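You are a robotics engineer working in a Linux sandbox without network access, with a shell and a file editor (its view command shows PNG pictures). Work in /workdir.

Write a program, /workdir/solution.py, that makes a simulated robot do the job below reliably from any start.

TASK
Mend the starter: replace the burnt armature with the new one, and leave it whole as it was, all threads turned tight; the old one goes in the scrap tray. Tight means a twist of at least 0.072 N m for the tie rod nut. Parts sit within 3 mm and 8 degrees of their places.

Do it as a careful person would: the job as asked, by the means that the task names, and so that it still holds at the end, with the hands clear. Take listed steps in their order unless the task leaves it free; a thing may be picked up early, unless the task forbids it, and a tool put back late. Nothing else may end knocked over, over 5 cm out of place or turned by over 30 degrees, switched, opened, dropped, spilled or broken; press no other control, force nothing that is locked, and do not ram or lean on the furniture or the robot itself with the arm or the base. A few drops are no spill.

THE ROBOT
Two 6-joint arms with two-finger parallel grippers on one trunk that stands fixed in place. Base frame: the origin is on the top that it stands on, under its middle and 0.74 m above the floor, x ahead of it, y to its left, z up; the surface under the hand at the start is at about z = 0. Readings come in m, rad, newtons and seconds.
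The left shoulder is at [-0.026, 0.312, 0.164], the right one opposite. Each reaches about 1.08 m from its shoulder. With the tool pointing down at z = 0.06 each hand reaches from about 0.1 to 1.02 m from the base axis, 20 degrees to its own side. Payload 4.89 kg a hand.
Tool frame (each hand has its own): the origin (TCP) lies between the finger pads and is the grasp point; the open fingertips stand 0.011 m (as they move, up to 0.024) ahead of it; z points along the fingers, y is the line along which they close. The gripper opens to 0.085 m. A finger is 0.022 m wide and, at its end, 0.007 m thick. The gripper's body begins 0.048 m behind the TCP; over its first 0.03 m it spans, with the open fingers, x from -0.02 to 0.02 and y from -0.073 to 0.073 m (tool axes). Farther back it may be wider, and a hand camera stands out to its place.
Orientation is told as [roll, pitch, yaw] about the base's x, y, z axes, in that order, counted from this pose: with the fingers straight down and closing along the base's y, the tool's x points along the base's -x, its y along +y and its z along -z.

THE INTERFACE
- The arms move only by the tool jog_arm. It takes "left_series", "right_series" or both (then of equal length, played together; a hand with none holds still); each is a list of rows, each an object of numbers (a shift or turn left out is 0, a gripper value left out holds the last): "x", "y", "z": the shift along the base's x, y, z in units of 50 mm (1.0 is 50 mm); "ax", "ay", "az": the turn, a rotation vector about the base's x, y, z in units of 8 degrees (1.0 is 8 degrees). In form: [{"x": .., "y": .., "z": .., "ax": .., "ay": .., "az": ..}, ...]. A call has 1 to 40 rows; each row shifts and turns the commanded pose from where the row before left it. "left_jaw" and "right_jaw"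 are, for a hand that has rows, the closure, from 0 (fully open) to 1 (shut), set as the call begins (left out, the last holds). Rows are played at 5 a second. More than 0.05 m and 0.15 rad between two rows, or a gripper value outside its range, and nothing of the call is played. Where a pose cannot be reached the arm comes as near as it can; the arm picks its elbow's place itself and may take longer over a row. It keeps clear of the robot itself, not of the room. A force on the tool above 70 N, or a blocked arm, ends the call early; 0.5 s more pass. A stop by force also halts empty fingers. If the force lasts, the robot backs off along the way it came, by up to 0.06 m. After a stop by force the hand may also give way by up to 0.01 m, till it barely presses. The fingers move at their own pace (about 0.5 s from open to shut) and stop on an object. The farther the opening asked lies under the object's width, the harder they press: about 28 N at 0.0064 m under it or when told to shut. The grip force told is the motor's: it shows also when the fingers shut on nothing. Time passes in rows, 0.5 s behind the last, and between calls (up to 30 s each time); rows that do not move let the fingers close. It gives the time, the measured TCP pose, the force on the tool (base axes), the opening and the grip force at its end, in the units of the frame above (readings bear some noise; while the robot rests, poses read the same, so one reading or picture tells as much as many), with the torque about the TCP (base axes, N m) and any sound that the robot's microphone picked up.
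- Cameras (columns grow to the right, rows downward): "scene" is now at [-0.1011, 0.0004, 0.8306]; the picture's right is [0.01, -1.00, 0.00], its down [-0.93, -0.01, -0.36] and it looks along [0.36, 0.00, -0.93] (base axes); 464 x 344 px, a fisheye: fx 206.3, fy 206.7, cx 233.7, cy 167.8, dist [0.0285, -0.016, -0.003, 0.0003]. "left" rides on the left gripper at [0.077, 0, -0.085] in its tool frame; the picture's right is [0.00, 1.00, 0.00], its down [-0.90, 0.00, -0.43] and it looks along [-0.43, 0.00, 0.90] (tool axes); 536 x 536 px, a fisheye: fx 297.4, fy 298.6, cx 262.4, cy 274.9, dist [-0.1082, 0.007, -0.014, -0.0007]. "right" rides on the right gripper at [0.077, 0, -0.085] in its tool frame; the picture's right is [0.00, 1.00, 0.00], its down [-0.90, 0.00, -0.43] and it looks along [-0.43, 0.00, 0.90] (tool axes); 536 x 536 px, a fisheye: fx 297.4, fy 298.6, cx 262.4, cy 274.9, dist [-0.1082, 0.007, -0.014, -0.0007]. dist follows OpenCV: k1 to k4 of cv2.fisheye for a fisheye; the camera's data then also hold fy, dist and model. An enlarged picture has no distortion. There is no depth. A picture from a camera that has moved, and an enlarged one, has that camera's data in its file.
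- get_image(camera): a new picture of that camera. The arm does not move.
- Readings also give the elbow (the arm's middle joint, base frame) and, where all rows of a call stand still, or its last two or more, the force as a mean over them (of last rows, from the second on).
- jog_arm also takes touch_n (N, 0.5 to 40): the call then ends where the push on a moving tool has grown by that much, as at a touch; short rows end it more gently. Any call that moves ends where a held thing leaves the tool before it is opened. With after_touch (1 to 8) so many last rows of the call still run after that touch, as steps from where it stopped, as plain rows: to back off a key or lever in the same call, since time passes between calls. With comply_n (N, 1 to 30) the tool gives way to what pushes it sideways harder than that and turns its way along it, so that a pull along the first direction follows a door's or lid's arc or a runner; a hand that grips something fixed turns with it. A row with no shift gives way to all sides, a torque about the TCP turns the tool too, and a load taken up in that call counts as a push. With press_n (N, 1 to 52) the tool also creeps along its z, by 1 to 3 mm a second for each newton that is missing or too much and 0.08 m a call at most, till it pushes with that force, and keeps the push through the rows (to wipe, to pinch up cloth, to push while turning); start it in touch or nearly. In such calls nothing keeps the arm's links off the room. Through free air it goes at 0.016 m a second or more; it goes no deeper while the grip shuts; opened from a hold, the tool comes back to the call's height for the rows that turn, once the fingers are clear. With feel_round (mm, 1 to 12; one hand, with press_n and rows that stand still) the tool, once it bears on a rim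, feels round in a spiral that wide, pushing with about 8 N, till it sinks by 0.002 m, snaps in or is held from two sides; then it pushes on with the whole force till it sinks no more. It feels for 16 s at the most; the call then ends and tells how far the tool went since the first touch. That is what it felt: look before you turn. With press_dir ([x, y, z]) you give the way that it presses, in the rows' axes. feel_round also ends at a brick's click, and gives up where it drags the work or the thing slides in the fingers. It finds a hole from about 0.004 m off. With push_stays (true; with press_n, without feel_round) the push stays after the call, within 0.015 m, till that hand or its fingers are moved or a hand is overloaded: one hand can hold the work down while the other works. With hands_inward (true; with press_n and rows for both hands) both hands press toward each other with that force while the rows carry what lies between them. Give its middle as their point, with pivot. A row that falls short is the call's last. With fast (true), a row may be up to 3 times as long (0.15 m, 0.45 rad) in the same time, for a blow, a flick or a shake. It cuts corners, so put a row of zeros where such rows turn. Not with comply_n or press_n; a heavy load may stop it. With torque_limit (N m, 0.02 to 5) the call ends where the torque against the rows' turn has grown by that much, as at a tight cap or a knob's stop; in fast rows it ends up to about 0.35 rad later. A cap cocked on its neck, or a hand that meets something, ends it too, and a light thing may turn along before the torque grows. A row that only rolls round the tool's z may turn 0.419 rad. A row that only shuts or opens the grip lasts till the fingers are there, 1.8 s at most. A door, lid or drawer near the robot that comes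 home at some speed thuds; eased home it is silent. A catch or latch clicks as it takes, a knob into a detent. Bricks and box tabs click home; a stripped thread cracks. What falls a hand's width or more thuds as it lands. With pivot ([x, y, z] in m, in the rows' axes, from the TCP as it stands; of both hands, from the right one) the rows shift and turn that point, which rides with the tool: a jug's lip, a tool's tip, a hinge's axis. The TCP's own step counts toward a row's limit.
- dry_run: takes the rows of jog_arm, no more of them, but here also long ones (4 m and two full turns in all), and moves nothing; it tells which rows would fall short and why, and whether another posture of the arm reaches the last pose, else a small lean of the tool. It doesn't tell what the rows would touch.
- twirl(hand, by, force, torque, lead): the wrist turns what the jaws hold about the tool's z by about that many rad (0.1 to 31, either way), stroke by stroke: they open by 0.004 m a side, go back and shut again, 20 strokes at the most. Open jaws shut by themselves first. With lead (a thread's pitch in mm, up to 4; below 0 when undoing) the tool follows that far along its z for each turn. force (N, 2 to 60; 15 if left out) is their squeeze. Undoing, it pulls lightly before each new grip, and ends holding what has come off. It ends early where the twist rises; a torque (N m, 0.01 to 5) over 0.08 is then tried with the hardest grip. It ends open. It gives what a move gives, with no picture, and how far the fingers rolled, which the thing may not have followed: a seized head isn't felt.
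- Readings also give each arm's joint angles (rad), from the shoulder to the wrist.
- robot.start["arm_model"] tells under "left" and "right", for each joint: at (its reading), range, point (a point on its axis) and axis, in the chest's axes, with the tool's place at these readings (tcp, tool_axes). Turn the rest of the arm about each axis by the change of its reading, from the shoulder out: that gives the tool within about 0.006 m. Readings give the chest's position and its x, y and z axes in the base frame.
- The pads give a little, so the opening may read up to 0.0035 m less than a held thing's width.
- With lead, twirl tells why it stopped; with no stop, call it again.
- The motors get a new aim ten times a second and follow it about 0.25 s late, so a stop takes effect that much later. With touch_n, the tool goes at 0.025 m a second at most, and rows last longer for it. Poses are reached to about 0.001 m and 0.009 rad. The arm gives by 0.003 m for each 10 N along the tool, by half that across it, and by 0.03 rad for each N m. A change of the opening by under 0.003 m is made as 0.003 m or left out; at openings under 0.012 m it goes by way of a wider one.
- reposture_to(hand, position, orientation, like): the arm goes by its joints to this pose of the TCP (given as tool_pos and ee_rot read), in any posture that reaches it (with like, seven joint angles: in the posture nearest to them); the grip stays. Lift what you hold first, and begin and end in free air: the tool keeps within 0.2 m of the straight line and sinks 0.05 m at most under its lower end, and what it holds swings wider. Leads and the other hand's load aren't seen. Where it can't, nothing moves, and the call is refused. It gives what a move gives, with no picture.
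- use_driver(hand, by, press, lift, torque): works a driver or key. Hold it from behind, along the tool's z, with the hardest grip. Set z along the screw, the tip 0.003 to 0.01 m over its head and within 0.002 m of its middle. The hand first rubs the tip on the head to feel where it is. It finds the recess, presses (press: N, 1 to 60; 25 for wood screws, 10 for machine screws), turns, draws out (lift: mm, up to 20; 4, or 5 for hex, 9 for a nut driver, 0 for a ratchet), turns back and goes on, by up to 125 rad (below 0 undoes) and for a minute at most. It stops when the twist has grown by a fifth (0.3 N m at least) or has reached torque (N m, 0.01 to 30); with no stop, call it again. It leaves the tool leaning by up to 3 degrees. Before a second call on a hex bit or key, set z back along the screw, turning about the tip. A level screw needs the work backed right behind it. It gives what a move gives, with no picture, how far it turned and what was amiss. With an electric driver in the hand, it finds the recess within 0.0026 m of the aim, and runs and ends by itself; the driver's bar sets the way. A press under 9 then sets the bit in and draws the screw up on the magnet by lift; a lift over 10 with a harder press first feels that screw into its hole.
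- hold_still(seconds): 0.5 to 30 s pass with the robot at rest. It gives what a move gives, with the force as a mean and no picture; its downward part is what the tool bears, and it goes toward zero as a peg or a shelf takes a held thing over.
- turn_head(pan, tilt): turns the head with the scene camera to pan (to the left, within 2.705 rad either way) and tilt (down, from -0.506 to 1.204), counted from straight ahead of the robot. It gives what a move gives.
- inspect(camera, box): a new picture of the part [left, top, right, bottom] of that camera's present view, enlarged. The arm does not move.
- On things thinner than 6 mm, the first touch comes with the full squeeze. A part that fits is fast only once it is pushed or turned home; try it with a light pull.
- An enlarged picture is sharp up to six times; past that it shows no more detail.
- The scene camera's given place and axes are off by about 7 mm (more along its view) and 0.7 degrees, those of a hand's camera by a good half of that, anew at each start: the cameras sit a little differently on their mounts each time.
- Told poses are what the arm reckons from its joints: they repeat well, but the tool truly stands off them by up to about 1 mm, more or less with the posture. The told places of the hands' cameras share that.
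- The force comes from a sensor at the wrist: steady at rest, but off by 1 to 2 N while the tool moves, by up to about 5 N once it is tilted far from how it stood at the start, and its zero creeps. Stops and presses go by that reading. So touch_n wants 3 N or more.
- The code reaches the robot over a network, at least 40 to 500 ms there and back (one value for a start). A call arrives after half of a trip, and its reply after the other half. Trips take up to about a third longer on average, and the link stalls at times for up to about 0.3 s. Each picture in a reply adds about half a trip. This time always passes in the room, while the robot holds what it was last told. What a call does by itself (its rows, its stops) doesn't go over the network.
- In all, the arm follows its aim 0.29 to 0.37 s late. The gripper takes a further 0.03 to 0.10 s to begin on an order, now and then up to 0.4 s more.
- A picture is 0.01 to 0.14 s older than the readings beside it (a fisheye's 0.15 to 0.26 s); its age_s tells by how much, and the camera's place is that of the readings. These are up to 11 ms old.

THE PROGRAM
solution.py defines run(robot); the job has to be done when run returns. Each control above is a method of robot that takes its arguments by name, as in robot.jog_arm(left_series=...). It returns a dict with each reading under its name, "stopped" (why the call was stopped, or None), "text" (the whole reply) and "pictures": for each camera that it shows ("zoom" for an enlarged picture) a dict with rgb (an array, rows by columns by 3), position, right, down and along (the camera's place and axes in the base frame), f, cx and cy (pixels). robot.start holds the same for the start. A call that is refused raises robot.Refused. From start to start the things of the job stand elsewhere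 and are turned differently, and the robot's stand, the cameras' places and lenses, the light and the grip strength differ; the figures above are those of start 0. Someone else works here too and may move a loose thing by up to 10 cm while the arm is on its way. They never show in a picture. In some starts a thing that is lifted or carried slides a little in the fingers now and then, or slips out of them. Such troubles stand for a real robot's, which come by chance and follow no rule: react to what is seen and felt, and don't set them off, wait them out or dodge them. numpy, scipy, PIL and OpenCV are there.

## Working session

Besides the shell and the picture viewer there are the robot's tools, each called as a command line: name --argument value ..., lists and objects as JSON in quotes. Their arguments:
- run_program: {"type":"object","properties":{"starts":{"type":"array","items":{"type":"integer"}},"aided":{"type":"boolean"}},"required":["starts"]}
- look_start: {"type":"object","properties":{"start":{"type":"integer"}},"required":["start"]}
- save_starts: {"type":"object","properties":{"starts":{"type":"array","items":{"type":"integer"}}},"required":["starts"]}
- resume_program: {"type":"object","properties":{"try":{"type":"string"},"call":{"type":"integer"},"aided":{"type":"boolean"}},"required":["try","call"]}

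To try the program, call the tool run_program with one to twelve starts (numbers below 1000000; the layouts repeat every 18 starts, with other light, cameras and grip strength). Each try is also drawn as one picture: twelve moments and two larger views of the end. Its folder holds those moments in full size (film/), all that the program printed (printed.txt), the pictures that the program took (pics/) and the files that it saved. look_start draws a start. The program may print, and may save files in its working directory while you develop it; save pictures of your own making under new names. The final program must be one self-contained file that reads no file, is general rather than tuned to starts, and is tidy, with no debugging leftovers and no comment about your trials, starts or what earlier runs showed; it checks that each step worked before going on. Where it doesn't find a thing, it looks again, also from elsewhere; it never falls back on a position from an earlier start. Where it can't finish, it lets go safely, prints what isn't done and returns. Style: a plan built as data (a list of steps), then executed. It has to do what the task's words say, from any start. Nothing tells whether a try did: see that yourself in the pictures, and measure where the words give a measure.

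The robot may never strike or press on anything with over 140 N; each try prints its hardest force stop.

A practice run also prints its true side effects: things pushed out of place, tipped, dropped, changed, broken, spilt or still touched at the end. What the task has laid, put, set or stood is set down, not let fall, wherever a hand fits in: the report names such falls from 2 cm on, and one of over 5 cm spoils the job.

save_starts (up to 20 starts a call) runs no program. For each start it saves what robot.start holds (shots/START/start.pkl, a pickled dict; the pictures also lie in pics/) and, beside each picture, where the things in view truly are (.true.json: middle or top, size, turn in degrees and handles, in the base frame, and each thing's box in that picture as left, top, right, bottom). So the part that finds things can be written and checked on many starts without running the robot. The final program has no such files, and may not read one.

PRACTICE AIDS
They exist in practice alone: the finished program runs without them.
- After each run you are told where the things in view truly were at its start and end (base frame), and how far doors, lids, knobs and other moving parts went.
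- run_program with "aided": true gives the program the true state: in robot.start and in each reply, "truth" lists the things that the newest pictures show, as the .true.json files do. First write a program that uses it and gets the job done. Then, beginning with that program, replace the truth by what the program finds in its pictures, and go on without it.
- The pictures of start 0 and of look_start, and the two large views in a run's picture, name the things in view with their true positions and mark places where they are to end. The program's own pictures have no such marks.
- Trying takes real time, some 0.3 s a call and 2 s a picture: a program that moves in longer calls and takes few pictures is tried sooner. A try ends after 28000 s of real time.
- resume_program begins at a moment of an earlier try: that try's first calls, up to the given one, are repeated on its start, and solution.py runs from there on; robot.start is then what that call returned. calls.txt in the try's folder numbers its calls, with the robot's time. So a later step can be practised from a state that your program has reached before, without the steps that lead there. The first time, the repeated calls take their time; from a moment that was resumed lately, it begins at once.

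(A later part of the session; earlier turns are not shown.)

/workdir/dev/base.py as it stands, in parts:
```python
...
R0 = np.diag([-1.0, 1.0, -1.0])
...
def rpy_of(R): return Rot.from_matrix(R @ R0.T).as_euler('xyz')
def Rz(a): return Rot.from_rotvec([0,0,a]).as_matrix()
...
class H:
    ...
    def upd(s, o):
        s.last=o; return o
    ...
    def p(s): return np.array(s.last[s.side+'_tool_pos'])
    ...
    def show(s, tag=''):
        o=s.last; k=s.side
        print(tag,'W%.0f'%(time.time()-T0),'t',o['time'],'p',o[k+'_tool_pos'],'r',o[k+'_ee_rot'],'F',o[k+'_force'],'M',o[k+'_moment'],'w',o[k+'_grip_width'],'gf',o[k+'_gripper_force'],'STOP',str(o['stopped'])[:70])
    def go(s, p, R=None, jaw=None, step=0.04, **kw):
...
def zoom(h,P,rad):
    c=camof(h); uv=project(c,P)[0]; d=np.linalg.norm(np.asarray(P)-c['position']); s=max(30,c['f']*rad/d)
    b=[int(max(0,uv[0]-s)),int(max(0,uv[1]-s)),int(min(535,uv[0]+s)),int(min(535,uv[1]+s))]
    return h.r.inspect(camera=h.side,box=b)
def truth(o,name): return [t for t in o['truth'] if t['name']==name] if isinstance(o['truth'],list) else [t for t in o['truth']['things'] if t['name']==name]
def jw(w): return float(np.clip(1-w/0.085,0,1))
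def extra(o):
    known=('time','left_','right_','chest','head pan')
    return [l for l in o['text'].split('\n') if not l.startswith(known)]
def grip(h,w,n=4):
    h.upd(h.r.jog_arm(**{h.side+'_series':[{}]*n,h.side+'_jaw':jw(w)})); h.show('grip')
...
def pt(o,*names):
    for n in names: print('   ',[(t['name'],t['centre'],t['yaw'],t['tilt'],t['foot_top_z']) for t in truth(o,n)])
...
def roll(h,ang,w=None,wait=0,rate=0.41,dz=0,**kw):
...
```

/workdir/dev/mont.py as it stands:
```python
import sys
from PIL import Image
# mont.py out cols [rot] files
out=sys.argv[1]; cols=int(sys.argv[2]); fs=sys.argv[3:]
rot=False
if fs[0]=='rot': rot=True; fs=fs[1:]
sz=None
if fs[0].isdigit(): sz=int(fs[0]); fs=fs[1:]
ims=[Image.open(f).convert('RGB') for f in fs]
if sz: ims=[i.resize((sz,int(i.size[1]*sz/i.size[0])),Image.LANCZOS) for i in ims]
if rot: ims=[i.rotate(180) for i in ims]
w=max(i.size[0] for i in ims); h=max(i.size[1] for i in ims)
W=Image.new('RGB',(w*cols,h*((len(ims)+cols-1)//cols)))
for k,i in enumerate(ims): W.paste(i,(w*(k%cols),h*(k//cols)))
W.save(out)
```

View /tmp/m.png

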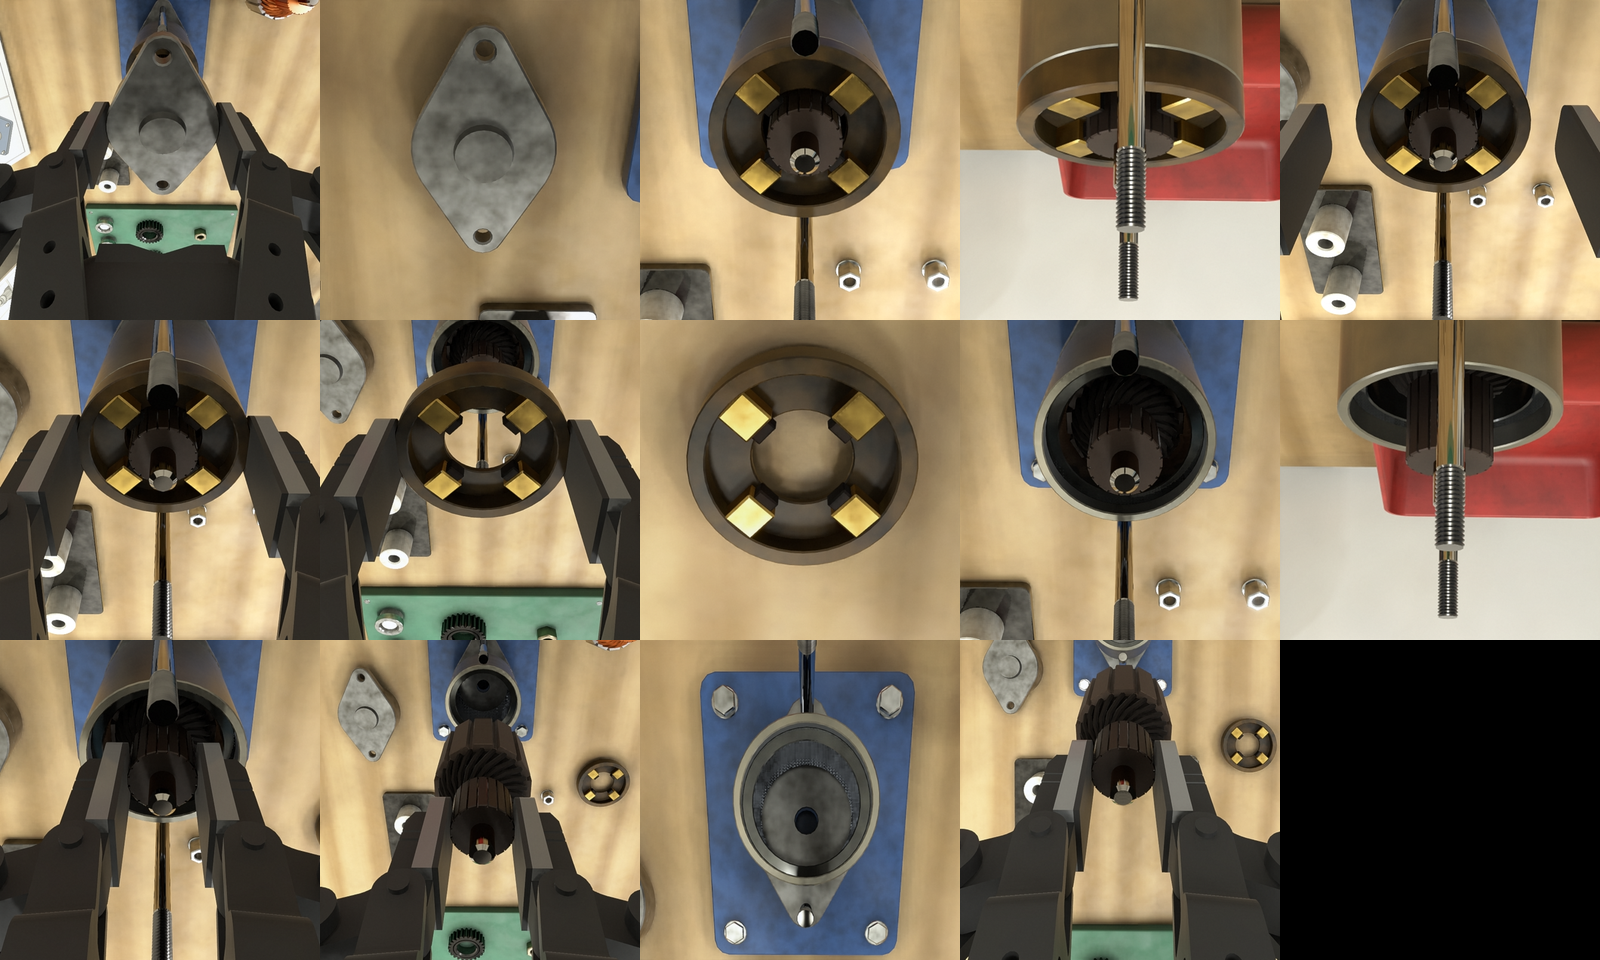

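```bash
cd /workdir; python3 - <<'E'
import json,pickle,numpy as np
for s in range(18):
    T={}
    for c in ['scene','left','right']:
        for t in json.load(open(f'shots/{s}/pics/000_{c}.true.json'))['things']: T[t['name']]=t
    d=pickle.load(open(f'shots/{s}/start.pkl','rb'))
    g=lambda n:(T[n]['centre'],T[n]['yaw']) if n in T else None
    print(s,g('end cover'),g('new armature'),g('scrap tray'),g('armature stand'),d['chest position'],[round(d['pictures']['left'][k],1) for k in('f','cx','cy')])
print(d.keys())
E
cat > /tmp/t.py <<'E'
LOG=open('log.txt','w')
def print(*a):
    LOG.write(' '.join(map(str,a))+'\n'); LOG.flush()
def run(robot):
    r=H(robot,'right'); l=H(robot,'left')
    l.go([0.35,0.15,0.4],R0); r.last=l.last
    r.go([0.33,-0.33,0.65],R0); r.go([0.13,-0.12,0.69],Rz(0.9)@R0); l.last=r.last
    robot.turn_head(pan=-0.6,tilt=1.1)
    o=robot.get_image(camera='scene')
    C=np.array(truth(o,'end cover')[0]['centre']);C[2]=0
    h=l; R=Rz(np.pi/2)@R0
    def fine(p,R):
        for k in range(4):
            h.go(p,R)
            if np.linalg.norm(h.p-p)<0.0004: break
    def tw(**k):
        h.upd(robot.twirl(hand=h.side,**k)); h.show('twirl %s'%k); print('    ',h.last['stopped'],extra(h.last),h.last['left_joint angles'][6]); return h.last
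    N=C+[0,0.039,0]
    h.go(N+[0,0.1,0.3],R,jaw=jw(0.024)); h.go(N+[0,0,0.18],R); robot.hold_still(seconds=0.5); zoom(h,N+[0,0,0.14],0.03)
    fine(N+[0,0,0.1545],R); grip(h,0)
    for k in range(8):
        roll(h,-0.03); h.upd(robot.hold_still(seconds=1)); h.show('   still')
    grip(h,0.024); h.go(h.p,R)
    for k in range(6):
        o=tw(by=-31,force=20,torque=1.0,lead=-1.0)
        if 'come off' in str(o['stopped']): break
        h.go([N[0],N[1],h.p[2]],R)
    P=h.p.copy(); Rn=h.R; print('off at',P,rpy_of(Rn))
    h.go(P+[0,0,0.03],Rn,step=0.01); robot.hold_still(seconds=0.5); zoom(h,h.p+[0,0,-0.02],0.02)
    Rn=Rz(rpy_of(Rn)[2])@R0
    for d in [(0,0),(1,0),(-1,0),(0,1),(0,-1),(2,0),(-2,0),(0,2),(0,-2),(3,0),(0,3),(0,0)]:
        Q=np.array([P[0]+d[0]/1000,P[1]+d[1]/1000,0.172])
        h.go([h.p[0],h.p[1],0.172],Rn,step=0.01); fine(Q,Rn); h.go(Q-[0,0,0.016],Rn,step=0.001,touch_n=4); h.show('try %s'%(d,))
    robot.hold_still(seconds=0.5); zoom(h,h.p+[0,0,-0.02],0.02)
    for k in range(6):
        o=tw(by=31,force=15,torque=0.1,lead=1.0)
        if o['stopped'] : break
        h.go([P[0],P[1],h.p[2]],R)
    pt(robot.get_image(camera='left'),'tie rod nut')
    zoom(h,h.p+[0,0,-0.02],0.02)
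    grip(h,0); h.upd(robot.hold_still(seconds=1)); h.show('   still')
    for k in range(14):
        roll(h,0.03); h.upd(robot.hold_still(seconds=1)); h.show('   still')
    grip(h,0.024)
    for t in [0.15,0.2,0.3,0.6]:
        tw(by=6,force=15,torque=t,lead=1.0)
    h.go(h.p+[0,0,0.03]); robot.hold_still(seconds=0.5); zoom(h,N+[0,0,0.14],0.03)
E
cat dev/base.py /tmp/t.py > solution.py
```

```text
0 ([0.355, -0.235, 0.118], -90.0) ([0.255, -0.289, 0.054], 7.0) ([0.384, -0.428, 0.02], -91.0) ([0.44, -0.04, 0.015], -90.0) [-0.0, -0.0, 0.1639] [297.4, 262.4, 274.9]
1 ([0.305, -0.285, 0.118], -90.0) ([0.468, -0.044, 0.054], -158.0) ([0.367, -0.467, 0.02], -98.0) ([0.39, -0.09, 0.015], -90.0) [-0.0001, -0.0, 0.1639] [297.4, 262.4, 274.9]
2 ([0.355, -0.235, 0.118], -90.0) ([0.477, -0.193, 0.054], 134.0) ([0.412, -0.407, 0.02], -84.0) ([0.44, -0.04, 0.015], -90.0) [0.0001, 0.0001, 0.164] [297.4, 262.4, 274.9]
3 ([0.305, -0.235, 0.118], -90.0) ([0.246, -0.083, 0.054], -14.0) ([0.371, -0.419, 0.02], -99.0) ([0.39, -0.04, 0.015], -90.0) [0.0, 0.0002, 0.1641] [297.4, 262.4, 274.9]
4 ([0.255, -0.385, 0.118], -90.0) ([0.323, -0.213, 0.06], -139.0) ([0.278, -0.573, 0.02], -79.0) ([0.338, -0.215, 0.015], -85.0) [-0.0003, 0.0, 0.1642] [297.4, 262.4, 274.9]
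5 ([0.355, -0.385, 0.118], -90.0) ([0.464, -0.311, 0.054], 141.0) ([0.35, -0.57, 0.02], -93.0) ([0.44, -0.19, 0.015], -90.0) [-0.0001, 0.0003, 0.164] [297.4, 262.4, 274.9]
6 ([0.355, -0.235, 0.118], -90.0) ([0.276, -0.114, 0.054], 113.0) ([0.381, -0.407, 0.02], -94.0) ([0.44, -0.04, 0.015], -90.0) [-0.0, -0.0001, 0.1639] [297.4, 262.4, 274.9]
7 ([0.255, -0.235, 0.118], -90.0) ([0.141, -0.236, 0.054], 138.0) ([0.281, -0.397, 0.02], -91.0) ([0.34, -0.04, 0.015], -90.0) [-0.0, 0.0001, 0.1639] [297.4, 262.4, 274.9]
8 ([0.355, -0.285, 0.118], -90.0) ([0.335, -0.145, 0.02], 87.0) ([0.373, -0.483, 0.02], -90.0) ([0.432, -0.07, 0.015], -83.0) [-0.0001, -0.0001, 0.1641] [297.4, 262.4, 274.9]
9 ([0.305, -0.285, 0.118], -90.0) ([0.423, -0.25, 0.054], -19.0) None ([0.39, -0.09, 0.015], -90.0) [0.0, -0.0001, 0.164] [297.4, 262.4, 274.9]
10 ([0.255, -0.385, 0.118], -90.0) ([0.278, -0.266, 0.054], 175.0) ([0.307, -0.565, 0.02], -101.0) ([0.34, -0.19, 0.015], -90.0) [-0.0, -0.0003, 0.164] [297.4, 262.4, 274.9]
11 ([0.255, -0.385, 0.118], -90.0) ([0.173, -0.151, 0.054], -172.0) ([0.294, -0.564, 0.02], -75.0) ([0.34, -0.19, 0.015], -90.0) [-0.0002, 0.0, 0.1641] [297.4, 262.4, 274.9]
12 ([0.255, -0.235, 0.118], -90.0) ([0.125, -0.169, 0.054], -120.0) ([0.267, -0.402, 0.02], -88.0) ([0.34, -0.04, 0.015], -90.0) [0.0, -0.0001, 0.1639] [297.4, 262.4, 274.9]
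13 ([0.355, -0.235, 0.118], -90.0) ([0.352, -0.102, 0.054], -136.0) ([0.434, -0.422, 0.02], -83.0) ([0.44, -0.04, 0.015], -90.0) [0.0, 0.0001, 0.164] [297.4, 262.4, 274.9]
14 ([0.355, -0.235, 0.118], -90.0) ([0.257, -0.211, 0.054], 112.0) ([0.399, -0.404, 0.02], -80.0) ([0.44, -0.04, 0.015], -90.0) [0.0, -0.0001, 0.164] [297.4, 262.4, 274.9]
15 ([0.255, -0.385, 0.118], -90.0) ([0.395, -0.418, 0.054], 117.0) ([0.305, -0.555, 0.02], -84.0) ([0.34, -0.19, 0.015], -90.0) [0.0001, -0.0001, 0.164] [297.4, 262.4, 274.9]
16 ([0.305, -0.435, 0.118], -90.0) ([0.307, -0.309, 0.054], -8.0) ([0.318, -0.61, 0.02], -98.0) ([0.39, -0.24, 0.015], -90.0) [-0.0001, -0.0001, 0.1639] [297.4, 262.4, 274.9]
17 ([0.255, -0.235, 0.118], -90.0) ([0.381, -0.259, 0.054], 172.0) ([0.352, -0.401, 0.02], -88.0) ([0.34, -0.04, 0.015], -90.0) [0.0001, 0.0, 0.164] [297.4, 262.4, 274.9]
dict_keys(['stopped', 'text', 'time', 'left_tool_pos', 'left_ee_rot', 'left_force', 'left_moment', 'left_grip_width', 'left_gripper_force', 'left_joint angles', 'left_elbow', 'right_tool_pos', 'right_ee_rot', 'right_force', 'right_moment', 'right_grip_width', 'right_gripper_force', 'right_joint angles', 'right_elbow', 'chest position', 'chest axes', 'head pan, tilt', 'pictures', 'arm_model'])
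```

run_program --starts '[0,1]' --aided true

```text
start 0: the program ran to its end; ended at 609 s after 146 calls; force stops 0; side effects: none; picture: runs/011_start0/film.png
truly, at the start (base frame, m): new armature middle [0.255, -0.289, 0.054], turned 7.0 degrees; brush plate middle [0.355, -0.235, 0.099], turned -90.0 degrees; end cover middle [0.355, -0.235, 0.118], turned -90.0 degrees; tie rod nut middle [0.355, -0.196, 0.134], turned -90.0 degrees; tie rod nut middle [0.355, -0.274, 0.134], turned -90.0 degrees; scrap top [0.384, -0.428, 0.004], turned -91.0 degrees; scrap tray middle [0.384, -0.428, 0.02], turned -91.0 degrees; starter case middle [0.355, -0.235, 0.071], turned -90.0 degrees; armature stand middle [0.44, -0.04, 0.015], turned -90.0 degrees; thrust collar middle [0.46, 0.115, 0.022], turned -90.0 degrees; black gear middle [0.377, 0.135, 0.019], turned -90.0 degrees; shaft nut middle [0.28, 0.145, 0.018], turned -90.0 degrees; thrust collar middle [0.46, 0.177, 0.022], turned -90.0 degrees; small splined gear middle [0.37, 0.23, 0.019], turned -90.0 degrees; starter motor leaflet middle [0.646, -0.264, 0.133], turned -94.0 degrees; bronze bush middle [0.455, 0.238, 0.02], turned -90.0 degrees
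truly, at the end (base frame, m): new armature middle [0.255, -0.289, 0.054], turned 7.0 degrees; brush plate middle [0.354, -0.233, 0.099], turned -90.0 degrees; end cover middle [0.354, -0.233, 0.118], turned -90.0 degrees; tie rod nut middle [0.354, -0.194, 0.134], turned -121.0 degrees; tie rod nut middle [0.355, -0.272, 0.134], turned -90.0 degrees; scrap top [0.384, -0.428, 0.004], turned -91.0 degrees; starter case middle [0.354, -0.233, 0.071], turned -90.0 degrees; armature stand middle [0.44, -0.04, 0.015], turned -90.0 degrees; scrap tray middle [0.384, -0.428, 0.02], turned -91.0 degrees; starter motor leaflet middle [0.646, -0.264, 0.133], turned -94.0 degrees; black gear middle [0.377, 0.135, 0.019], turned -90.0 degrees

start 1: the program ran to its end; ended at 717 s after 149 calls; force stops 0; side effects: none; picture: runs/011_start1/film.png
truly, at the start (base frame, m): new armature middle [0.468, -0.044, 0.054], turned -158.0 degrees; brush plate middle [0.305, -0.285, 0.099], turned -90.0 degrees; end cover middle [0.305, -0.285, 0.118], turned -90.0 degrees; tie rod nut middle [0.305, -0.246, 0.134], turned -90.0 degrees; tie rod nut middle [0.305, -0.324, 0.134], turned -90.0 degrees; scrap top [0.367, -0.467, 0.004], turned -98.0 degrees; starter motor leaflet middle [0.585, -0.309, 0.133], turned -89.0 degrees; thrust collar middle [0.41, 0.065, 0.022], turned -90.0 degrees; armature stand middle [0.39, -0.09, 0.015], turned -90.0 degrees; black gear middle [0.327, 0.085, 0.019], turned -90.0 degrees; thrust collar middle [0.41, 0.127, 0.022], turned -90.0 degrees; starter case middle [0.305, -0.285, 0.071], turned -90.0 degrees; shaft nut middle [0.23, 0.095, 0.018], turned -90.0 degrees; bronze bush middle [0.405, 0.188, 0.02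], turned -90.0 degrees; small splined gear middle [0.32, 0.18, 0.019], turned -90.0 degrees; scrap tray middle [0.367, -0.467, 0.02], turned -98.0 degrees
truly, at the end (base frame, m): new armature middle [0.468, -0.044, 0.054], turned -158.0 degrees; brush plate middle [0.305, -0.283, 0.099], turned -90.0 degrees; end cover middle [0.305, -0.283, 0.118], turned -90.0 degrees; tie rod nut middle [0.304, -0.244, 0.134], turned 98.0 degrees; scrap top [0.367, -0.467, 0.004], turned -98.0 degrees; starter case middle [0.305, -0.283, 0.071], turned -90.0 degrees; armature stand middle [0.39, -0.09, 0.015], turned -90.0 degrees; scrap tray middle [0.367, -0.467, 0.02], turned -98.0 degrees; starter motor leaflet middle [0.585, -0.309, 0.133], turned -89.0 degrees; thrust collar middle [0.41, 0.065, 0.022], turned -90.0 degrees; black gear middle [0.327, 0.085, 0.019], turned -90.0 degrees; thrust collar middle [0.41, 0.127, 0.022], turned -90.0 degrees
```

```bash
cd /workdir; cut -c1-330 runs/011_start0/log.txt | grep -v '^roll\|q6 ' | sed 's/, /,/g'
```

```text
grip W20 t 22.2 p [0.3554,-0.1953,0.1543] r [0.003,0.002,1.567] F [4.7,0.7,0.2] M [-0.09,-0.07,-0.01] w 0.0119 gf 28.0 STOP None
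   still W26 t 25.1 p [0.3553,-0.1953,0.1543] r [0.0,0.002,1.595] F [4.7,0.0,0.4] M [0.02,-0.03,-0.01] w 0.0119 gf 28.2 STOP None
   still W33 t 28.1 p [0.3552,-0.1953,0.1543] r [-0.003,0.002,1.628] F [4.3,0.5,0.5] M [0.0,-0.04,0.0] w 0.0119 gf 28.1 STOP None
   still W39 t 30.9 p [0.3553,-0.1954,0.1543] r [0.0,0.0,1.653] F [3.5,-2.1,0.7] M [-0.06,-0.01,-0.01] w 0.0119 gf 27.9 STOP None
   still W44 t 33.8 p [0.3552,-0.1953,0.1543] r [-0.002,0.002,1.686] F [3.4,-2.4,0.0] M [-0.02,0.03,-0.02] w 0.0119 gf 27.7 STOP None
   still W49 t 36.7 p [0.3551,-0.1953,0.1543] r [-0.002,0.003,1.717] F [3.5,-2.3,0.3] M [-0.04,0.03,0.01] w 0.0119 gf 27.4 STOP None
   still W55 t 39.6 p [0.3551,-0.1953,0.1543] r [0.0,0.002,1.749] F [4.0,-2.8,0.4] M [-0.03,0.08,0.02] w 0.0119 gf 27.9 STOP None
   still W62 t 42.4 p [0.3551,-0.1953,0.1543] r [-0.002,0.002,1.773] F [0.8,0.0,0.2] M [-0.01,0.09,0.02] w 0.0119 gf 28.0 STOP None
   still W68 t 45.3 p [0.3551,-0.1953,0.1543] r [-0.002,0.002,1.808] F [0.0,0.0,0.1] M [-0.02,-0.01,0.0] w 0.0119 gf 27.6 STOP None
grip W70 t 47.2 p [0.3552,-0.1954,0.1542] r [0.004,-0.004,1.808] F [0.6,-0.3,0.1] M [0.03,0.07,0.03] w 0.0243 gf 0.0 STOP None
twirl {'by': -31,'force': 20,'torque': 1.0,'lead': -1.0} W198 t 122.9 p [0.3556,-0.196,0.1564] r [-0.007,0.01,1.747] F [0.7,0.5,0.0] M [-0.1,0.07,-0.01] w 0.0213 gf 0.0 STOP None
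     None ['fingers rolled: -15.882','strokes: 6'] 2.674
twirl {'by': -31,'force': 20,'torque': 1.0,'lead': -1.0} W304 t 199.2 p [0.3554,-0.1959,0.1591] r [0.0,0.003,1.747] F [0.4,0.0,-0.3] M [-0.01,0.04,0.0] w 0.0192 gf 0.0 STOP None
     None ['fingers rolled: -15.882','strokes: 6'] 2.672
twirl {'by': -31,'force': 20,'torque': 1.0,'lead': -1.0} W347 t 231.1 p [0.3552,-0.1962,0.1651] r [-0.003,0.007,1.742] F [0.2,-0.1,-0.6] M [0.01,0.02,-0.02] w 0.0119 gf 28.1 STOP it has come off its thread and is still held
     it has come off its thread and is still held ['fingers rolled: -6.458','strokes: 3','stopped: it has come off its thread and is still held'] 2.669
off at [ 0.3552 -0.1962  0.1651] [-0.003  0.007  1.742]
try (0,0) W362 t 240.5 p [0.3552,-0.1961,0.1602] r [-0.005,0.0,1.743] F [-0.1,-0.1,0.0] M [0.04,0.03,0.01] w 0.0119 gf 27.8 STOP stopped in row 14 (left hand): the force on the tool changed by as muc
try (1,0) W376 t 249.8 p [0.3553,-0.196,0.1606] r [0.0,-0.002,1.744] F [-0.3,-1.0,0.1] M [0.08,0.06,0.0] w 0.0119 gf 28.3 STOP stopped in row 14 (left hand): the force on the tool changed by as muc
try (-1,0) W388 t 259.2 p [0.3551,-0.1959,0.1602] r [-0.002,-0.002,1.742] F [0.2,0.1,0.0] M [0.0,-0.01,-0.04] w 0.0119 gf 27.8 STOP stopped in row 14 (left hand): the force on the tool changed by as muc
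try (0,1) W399 t 267.6 p [0.3551,-0.1956,0.1605] r [0.005,0.005,1.742] F [0.1,-0.8,-0.5] M [0.1,0.04,-0.02] w 0.0119 gf 27.8 STOP stopped in row 15 (left hand): the force on the tool changed by as muc
try (0,-1) W405 t 272.5 p [0.3554,-0.1971,0.166] r [0.0,-0.004,1.742] F [-0.1,0.8,-0.2] M [0.04,0.09,-0.01] w 0.0119 gf 27.7 STOP stopped in row 9 (left hand): the force on the tool changed by as much
try (2,0) W415 t 280.6 p [0.3568,-0.1963,0.1663] r [0.0,-0.004,1.742] F [-0.5,-0.1,0.3] M [0.06,0.12,-0.02] w 0.0119 gf 27.7 STOP stopped in row 9 (left hand): the force on the tool changed by as much
try (-2,0) W423 t 286.8 p [0.3544,-0.1962,0.1656] r [-0.002,0.002,1.743] F [1.9,0.6,-0.2] M [0.05,0.05,-0.01] w 0.0119 gf 27.7 STOP stopped in row 11 (left hand): the force on the tool changed by as muc
try (0,2) W429 t 292.6 p [0.355,-0.1952,0.1608] r [0.002,0.004,1.742] F [-0.5,-4.1,-4.5] M [-0.05,-0.01,0.01] w 0.0119 gf 27.8 STOP stopped in row 14 (left hand): the force on the tool changed by as muc
try (0,-2) W441 t 300.7 p [0.3549,-0.1979,0.1678] r [-0.003,-0.004,1.742] F [0.8,0.1,0.2] M [0.0,0.09,0.0] w 0.0119 gf 27.7 STOP stopped in row 8 (left hand): the force on the tool changed by as much
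try (3,0) W452 t 308.7 p [0.3578,-0.1957,0.1677] r [0.002,0.002,1.742] F [0.1,-0.5,0.0] M [0.06,-0.01,-0.01] w 0.0119 gf 27.6 STOP stopped in row 8 (left hand): the force on the tool changed by as much
try (0,3) W462 t 317.0 p [0.3548,-0.1941,0.1661] r [0.004,0.004,1.742] F [0.4,-1.5,0.2] M [0.01,0.04,-0.03] w 0.0119 gf 27.9 STOP stopped in row 10 (left hand): the force on the tool changed by as muc
try (0,0) W472 t 325.0 p [0.355,-0.1955,0.1609] r [-0.003,-0.004,1.742] F [0.5,-0.3,-0.1] M [0.09,0.08,-0.02] w 0.0119 gf 27.9 STOP stopped in row 14 (left hand): the force on the tool changed by as muc
twirl {'by': 31,'force': 15,'torque': 0.1,'lead': 1.0} W558 t 390.6 p [0.3552,-0.1954,0.1567] r [-0.009,0.01,2.805] F [-0.1,-0.7,-0.6] M [0.08,-0.03,0.0] w 0.0192 gf 0.0 STOP None
     None ['fingers rolled: 20.944','strokes: 7'] -2.548
twirl {'by': 31,'force': 15,'torque': 0.1,'lead': 1.0} W637 t 451.8 p [0.3544,-0.1945,0.1538] r [-0.002,0.005,2.65] F [0.4,-0.1,-0.5] M [0.01,0.07,-0.01] w 0.0216 gf 0.0 STOP None
     None ['fingers rolled: 15.359','strokes: 6'] -2.707
twirl {'by': 31,'force': 15,'torque': 0.1,'lead': 1.0} W668 t 475.7 p [0.3547,-0.1948,0.1539] r [0.009,0.004,-1.7] F [0.9,-0.3,-0.2] M [0.03,0.11,-0.02] w 0.0192 gf 0.1 STOP the twist at the wrist rose to the torque asked for
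     the twist at the wrist rose to the torque asked for ['fingers rolled: 1.833','strokes: 3','stopped: the twist at the wrist rose to the torque asked for'] -0.771
    [('tie rod nut',[0.354,-0.194,0.134],-98.0,0,[0.128,0.14]),('tie rod nut',[0.355,-0.272,0.134],-90.0,0,[0.128,0.14])]
grip W673 t 478.4 p [0.3546,-0.1948,0.154] r [0.009,0.004,-1.7] F [0.6,-0.4,0.0] M [0.04,0.1,-0.01] w 0.0119 gf 27.7 STOP None
   still W675 t 480.1 p [0.3546,-0.1948,0.154] r [0.007,0.004,-1.7] F [0.3,-0.4,-0.3] M [0.06,0.07,-0.01] w 0.0119 gf 27.8 STOP None
   still W680 t 483.1 p [0.3547,-0.1948,0.154] r [0.007,0.003,-1.726] F [0.6,-0.6,-0.4] M [0.06,0.11,0.02] w 0.0119 gf 27.5 STOP None
   still W685 t 486.0 p [0.3547,-0.1948,0.154] r [0.005,0.004,-1.759] F [0.3,-0.5,-0.3] M [0.07,0.06,0.02] w 0.0119 gf 27.9 STOP None
   still W689 t 488.9 p [0.3547,-0.1948,0.154] r [0.005,0.003,-1.785] F [0.6,-0.7,-0.2] M [0.1,0.1,0.02] w 0.0119 gf 27.4 STOP None
   still W694 t 491.8 p [0.3547,-0.1947,0.154] r [0.005,0.003,-1.819] F [0.1,-0.4,0.3] M [0.06,-0.01,0.0] w 0.0119 gf 28.0 STOP None
   still W699 t 494.6 p [0.3546,-0.1947,0.154] r [0.007,0.002,-1.848] F [1.0,-0.6,-0.5] M [0.02,0.13,0.07] w 0.0119 gf 27.5 STOP None
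   still W705 t 497.5 p [0.3546,-0.1947,0.154] r [0.007,0.002,-1.878] F [0.8,0.6,-0.1] M [-0.02,0.1,0.03] w 0.0119 gf 28.3 STOP None
   still W710 t 500.4 p [0.3547,-0.1947,0.154] r [0.005,0.002,-1.911] F [0.5,-0.9,-0.3] M [0.07,0.04,0.04] w 0.0119 gf 27.9 STOP None
   still W716 t 503.3 p [0.3547,-0.1947,0.154] r [0.007,0.002,-1.936] F [0.5,-0.8,-1.0] M [0.05,0.09,0.05] w 0.0124 gf 27.7 STOP None
   still W722 t 506.1 p [0.3547,-0.1947,0.154] r [0.005,0.002,-1.969] F [0.1,0.4,0.4] M [0.07,0.06,0.08] w 0.0124 gf 27.3 STOP None
   still W727 t 509.0 p [0.3547,-0.1947,0.154] r [0.005,0.002,-2.0] F [0.9,-0.9,-0.5] M [0.01,0.08,0.07] w 0.0124 gf 28.3 STOP None
   still W732 t 511.9 p [0.3546,-0.1947,0.154] r [0.009,0.001,-2.03] F [0.6,-0.7,-0.8] M [0.0,0.13,0.11] w 0.0124 gf 27.4 STOP None
   still W737 t 514.7 p [0.3546,-0.1946,0.1539] r [0.009,0.002,-2.058] F [0.7,-0.4,-0.7] M [-0.06,0.03,0.09] w 0.0124 gf 27.8 STOP None
   still W742 t 517.6 p [0.3546,-0.1946,0.1539] r [0.007,0.002,-2.089] F [0.9,-0.8,-0.6] M [0.15,0.12,0.13] w 0.0124 gf 27.8 STOP None
   still W748 t 520.5 p [0.3547,-0.1946,0.1539] r [0.007,0.002,-2.117] F [0.3,-0.3,-0.7] M [0.09,0.05,0.12] w 0.0124 gf 27.6 STOP None
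grip W750 t 522.4 p [0.3547,-0.1947,0.1539] r [0.007,0.002,-2.117] F [0.8,-0.3,-0.9] M [0.02,0.09,-0.02] w 0.0235 gf 0.0 STOP None
twirl {'by': 6,'force': 15,'torque': 0.15,'lead': 1.0} W764 t 534.3 p [0.3547,-0.1947,0.154] r [0.005,0.002,-2.112] F [0.6,-0.1,-0.5] M [0.0,0.08,0.0] w 0.0192 gf 0.1 STOP the twist at the wrist rose to the torque asked for
     the twist at the wrist rose to the torque asked for ['fingers rolled: 0.0','strokes: 2','stopped: the twist at the wrist rose to the torque asked for'] -1.185
twirl {'by': 6,'force': 15,'torque': 0.2,'lead': 1.0} W789 t 557.0 p [0.3548,-0.1945,0.1537] r [0.0,-0.007,-0.057] F [0.3,-0.3,-0.6] M [0.04,0.04,-0.02] w 0.0197 gf 0.0 STOP the twist at the wrist rose to the torque asked for
     the twist at the wrist rose to the torque asked for ['fingers rolled: 1.065','strokes: 3','stopped: the twist at the wrist rose to the torque asked for'] 0.869
twirl {'by': 6,'force': 15,'torque': 0.3,'lead': 1.0} W815 t 577.9 p [0.3546,-0.1952,0.1537] r [0.007,0.009,-2.913] F [0.4,0.0,-0.3] M [-0.01,0.04,-0.03] w 0.0192 gf 0.1 STOP None
     None ['fingers rolled: 6.004','strokes: 3'] -1.984
twirl {'by': 6,'force': 15,'torque': 0.6,'lead': 1.0} W847 t 606.5 p [0.3546,-0.1944,0.1538] r [0.005,0.004,-2.62] F [0.2,-0.3,-0.5] M [0.03,0.02,-0.01] w 0.0208 gf 0.1 STOP None
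     None ['fingers rolled: 6.004','strokes: 3'] -1.693
```

```bash
cd /workdir; cut -c1-230 runs/011_start1/log.txt | grep -v '^roll\|q6 ' | sed 's/, /,/g; s/STOP stopped in row.*/touch/' | tail -n +11; grep -i -c 'crack\|sound' runs/011_start*/log.txt; python3 dev/mont.py /tmp/m.png 5 320 runs/011_start[01]/pics/*zoom.png
```

```text
twirl {'by': -31,'force': 20,'torque': 1.0,'lead': -1.0} W176 t 113.0 p [0.3046,-0.2451,0.1568] r [-0.002,-0.007,1.566] F [0.0,0.4,-0.1] M [-0.06,0.0,0.0] w 0.0212 gf 0.1 STOP None
     None ['fingers rolled: -12.566','strokes: 5'] 2.595
twirl {'by': -31,'force': 20,'torque': 1.0,'lead': -1.0} W282 t 190.1 p [0.3048,-0.2456,0.1593] r [-0.004,-0.007,1.562] F [0.1,-0.6,0.3] M [0.08,0.0,-0.01] w 0.0192 gf 0.1 STOP None
     None ['fingers rolled: -15.708','strokes: 6'] 2.592
twirl {'by': -31,'force': 20,'torque': 1.0,'lead': -1.0} W360 t 249.9 p [0.3048,-0.2452,0.1664] r [-0.005,-0.003,1.573] F [0.1,-0.4,0.5] M [0.05,0.01,0.0] w 0.012 gf 36.7 STOP it has come off its thread and is still hel
     it has come off its thread and is still held ['fingers rolled: -12.566','strokes: 5','stopped: it has come off its thread and is still held'] 2.602
off at [ 0.3048 -0.2452  0.1664] [-0.005 -0.003  1.573]
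try (0,0) W380 t 263.6 p [0.3049,-0.2447,0.1612] r [0.0,0.002,1.573] F [-0.4,-0.6,0.8] M [0.09,-0.06,0.02] w 0.012 gf 36.7 touch
try (1,0) W393 t 273.6 p [0.3053,-0.2448,0.161] r [0.0,0.0,1.573] F [-0.5,0.2,1.0] M [-0.01,0.01,0.01] w 0.012 gf 37.1 touch
try (-1,0) W400 t 279.2 p [0.3043,-0.2452,0.1658] r [0.0,0.0,1.573] F [1.2,0.1,-0.2] M [0.0,0.01,0.01] w 0.012 gf 36.6 touch
try (0,1) W413 t 289.0 p [0.305,-0.2446,0.1613] r [0.0,0.0,1.573] F [0.0,-0.7,1.1] M [0.02,-0.08,0.03] w 0.012 gf 36.7 touch
try (0,-1) W423 t 298.2 p [0.3048,-0.2455,0.1666] r [0.0,0.0,1.573] F [-0.9,0.6,0.0] M [0.11,-0.05,0.01] w 0.012 gf 36.3 touch
try (2,0) W433 t 305.8 p [0.3063,-0.2452,0.1673] r [0.001,0.0,1.573] F [-0.7,0.2,0.6] M [0.02,0.09,0.01] w 0.012 gf 36.8 touch
try (-2,0) W442 t 314.4 p [0.3025,-0.2457,0.1681] r [-0.002,0.0,1.573] F [0.4,0.1,0.7] M [-0.01,-0.09,0.02] w 0.012 gf 36.7 touch
try (0,2) W452 t 324.0 p [0.3049,-0.2443,0.1616] r [0.0,0.002,1.573] F [-0.4,-2.4,0.2] M [-0.01,-0.06,0.01] w 0.012 gf 37.3 touch
try (0,-2) W465 t 333.0 p [0.3046,-0.2471,0.1685] r [0.0,0.002,1.573] F [0.1,0.0,0.4] M [-0.02,-0.01,0.0] w 0.012 gf 36.8 touch
try (3,0) W473 t 340.1 p [0.3077,-0.2454,0.1687] r [0.0,0.001,1.573] F [-0.4,0.0,0.7] M [-0.03,-0.06,0.01] w 0.012 gf 37.3 touch
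try (0,3) W479 t 345.3 p [0.3047,-0.2431,0.1664] r [0.0,0.003,1.573] F [-0.2,-3.5,-0.4] M [0.11,-0.06,0.01] w 0.012 gf 36.8 touch
try (0,0) W490 t 354.0 p [0.3052,-0.2452,0.1672] r [-0.003,-0.007,1.572] F [-0.8,0.8,0.7] M [0.08,-0.01,0.0] w 0.012 gf 37.0 touch
twirl {'by': 31,'force': 15,'torque': 0.1,'lead': 1.0} W570 t 420.3 p [0.3048,-0.2451,0.1638] r [-0.006,0.009,2.627] F [-0.3,-0.8,1.2] M [0.1,-0.04,0.0] w 0.0192 gf 0.1 STOP None
     None ['fingers rolled: 20.944','strokes: 7'] -2.625
twirl {'by': 31,'force': 15,'torque': 0.1,'lead': 1.0} W641 t 487.8 p [0.3044,-0.2446,0.1623] r [0.007,0.014,2.54] F [0.1,0.3,0.9] M [-0.05,0.0,0.01] w 0.0212 gf 0.0 STOP None
     None ['fingers rolled: 15.359','strokes: 6'] -2.716
twirl {'by': 31,'force': 15,'torque': 0.1,'lead': 1.0} W695 t 533.9 p [0.3047,-0.2447,0.1607] r [0.002,-0.01,-0.826] F [-0.5,0.2,1.1] M [-0.03,-0.08,0.0] w 0.0212 gf 0.0 STOP the twist at the wrist rose to the torque as
     the twist at the wrist rose to the torque asked for ['fingers rolled: 6.737','strokes: 5','stopped: the twist at the wrist rose to the torque asked for'] 0.204
    [('tie rod nut',[0.304,-0.244,0.134],133.0,0,[0.128,0.14]),('tie rod nut',[0.305,-0.322,0.134],-89.0,0,[0.128,0.14])]
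grip W700 t 537.0 p [0.3047,-0.2447,0.1608] r [0.002,-0.01,-0.824] F [-0.6,0.2,1.3] M [-0.01,-0.08,0.0] w 0.012 gf 36.8 STOP None
   still W703 t 538.9 p [0.3047,-0.2447,0.1608] r [0.002,-0.01,-0.824] F [-0.7,0.0,1.5] M [0.02,-0.09,-0.01] w 0.012 gf 37.0 STOP None
   still W708 t 542.0 p [0.3047,-0.2447,0.1608] r [0.0,-0.011,-0.853] F [-0.4,-0.5,1.3] M [0.08,-0.04,0.04] w 0.012 gf 36.5 STOP None
   still W713 t 545.2 p [0.3047,-0.2447,0.1608] r [0.0,-0.01,-0.884] F [-0.9,-0.8,0.6] M [0.09,-0.12,0.05] w 0.012 gf 36.9 STOP None
   still W717 t 548.3 p [0.3047,-0.2447,0.1608] r [0.0,-0.01,-0.913] F [-1.0,-0.2,0.1] M [0.01,-0.14,0.05] w 0.012 gf 36.6 STOP None
   still W722 t 551.5 p [0.3047,-0.2447,0.1608] r [0.0,-0.01,-0.948] F [-0.5,-0.1,0.5] M [0.0,-0.05,0.07] w 0.012 gf 36.8 STOP None
   still W727 t 554.6 p [0.3047,-0.2447,0.1608] r [0.0,-0.01,-0.972] F [-0.4,0.1,0.6] M [-0.03,-0.04,0.06] w 0.012 gf 36.6 STOP None
   still W732 t 557.8 p [0.3046,-0.2447,0.1608] r [-0.002,-0.01,-1.002] F [-0.5,-0.6,0.0] M [0.05,-0.05,0.07] w 0.012 gf 36.9 STOP None
   still W736 t 560.9 p [0.3046,-0.2447,0.1608] r [0.0,-0.011,-1.037] F [-0.7,-0.5,0.6] M [0.06,-0.1,0.05] w 0.012 gf 36.6 STOP None
   still W741 t 564.0 p [0.3046,-0.2447,0.1608] r [0.0,-0.011,-1.065] F [-0.3,-0.7,0.5] M [0.1,-0.04,0.07] w 0.012 gf 36.8 STOP None
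   still W746 t 567.2 p [0.3046,-0.2447,0.1608] r [-0.002,-0.01,-1.093] F [-0.9,-0.8,0.8] M [0.11,-0.12,0.08] w 0.012 gf 36.7 STOP None
   still W751 t 570.3 p [0.3046,-0.2447,0.1608] r [-0.002,-0.01,-1.126] F [-0.5,-0.2,0.5] M [0.02,-0.04,0.07] w 0.012 gf 36.8 STOP None
   still W756 t 573.5 p [0.3046,-0.2447,0.1608] r [-0.002,-0.011,-1.15] F [-0.7,-0.5,1.2] M [0.06,-0.1,0.08] w 0.012 gf 36.9 STOP None
   still W760 t 576.5 p [0.3046,-0.2447,0.1608] r [-0.002,-0.011,-1.183] F [-0.6,-1.0,0.8] M [0.13,-0.06,0.09] w 0.012 gf 37.4 STOP None
   still W764 t 579.7 p [0.3046,-0.2447,0.1608] r [-0.001,-0.01,-1.216] F [-0.9,-0.5,0.1] M [0.07,-0.12,0.1] w 0.0124 gf 37.1 STOP None
   still W770 t 582.8 p [0.3046,-0.2447,0.1608] r [-0.002,-0.01,-1.244] F [-0.4,-0.7,0.8] M [0.07,-0.07,0.12] w 0.0124 gf 37.2 STOP None
grip W772 t 584.8 p [0.3046,-0.2447,0.1607] r [0.0,-0.012,-1.244] F [-0.6,-0.6,0.6] M [0.08,-0.08,0.01] w 0.024 gf 0.1 STOP None
twirl {'by': 6,'force': 15,'torque': 0.15,'lead': 1.0} W785 t 596.5 p [0.3046,-0.2447,0.1608] r [0.0,-0.012,-1.298] F [-0.3,0.0,0.8] M [-0.01,-0.04,0.0] w 0.0192 gf 0.2 STOP the twist at the wrist rose to the torque ask
     the twist at the wrist rose to the torque asked for ['fingers rolled: 0.0','strokes: 2','stopped: the twist at the wrist rose to the torque asked for'] -0.272
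twirl {'by': 6,'force': 15,'torque': 0.2,'lead': 1.0} W800 t 608.5 p [0.3046,-0.2447,0.1608] r [-0.001,-0.012,-1.363] F [-1.0,0.0,0.8] M [-0.01,-0.15,0.01] w 0.0192 gf 0.1 STOP the twist at the wrist rose to the torque 
     the twist at the wrist rose to the torque asked for ['fingers rolled: 0.0','strokes: 2','stopped: the twist at the wrist rose to the torque asked for'] -0.337
twirl {'by': 6,'force': 15,'torque': 0.3,'lead': 1.0} W875 t 671.0 p [0.304,-0.2437,0.1604] r [0.01,0.007,2.414] F [-0.3,-0.4,0.4] M [0.04,-0.05,0.0] w 0.0192 gf 0.1 STOP None
     None ['fingers rolled: 5.428','strokes: 9'] -2.845
twirl {'by': 6,'force': 15,'torque': 0.6,'lead': 1.0} W916 t 713.6 p [0.3043,-0.2435,0.1595] r [0.009,-0.014,-2.104] F [-0.3,-0.4,0.0] M [0.06,-0.06,0.0] w 0.0212 gf 0.0 STOP it turns too hard,or the strokes slip,at a
     it turns too hard,or the strokes slip,at about 0.30 N m ['fingers rolled: 4.328','strokes: 5','stopped: it turns too hard,or the strokes slip,at about 0.30 N m'] -1.082
runs/011_start0/log.txt:0
runs/011_start1/log.txt:0
```

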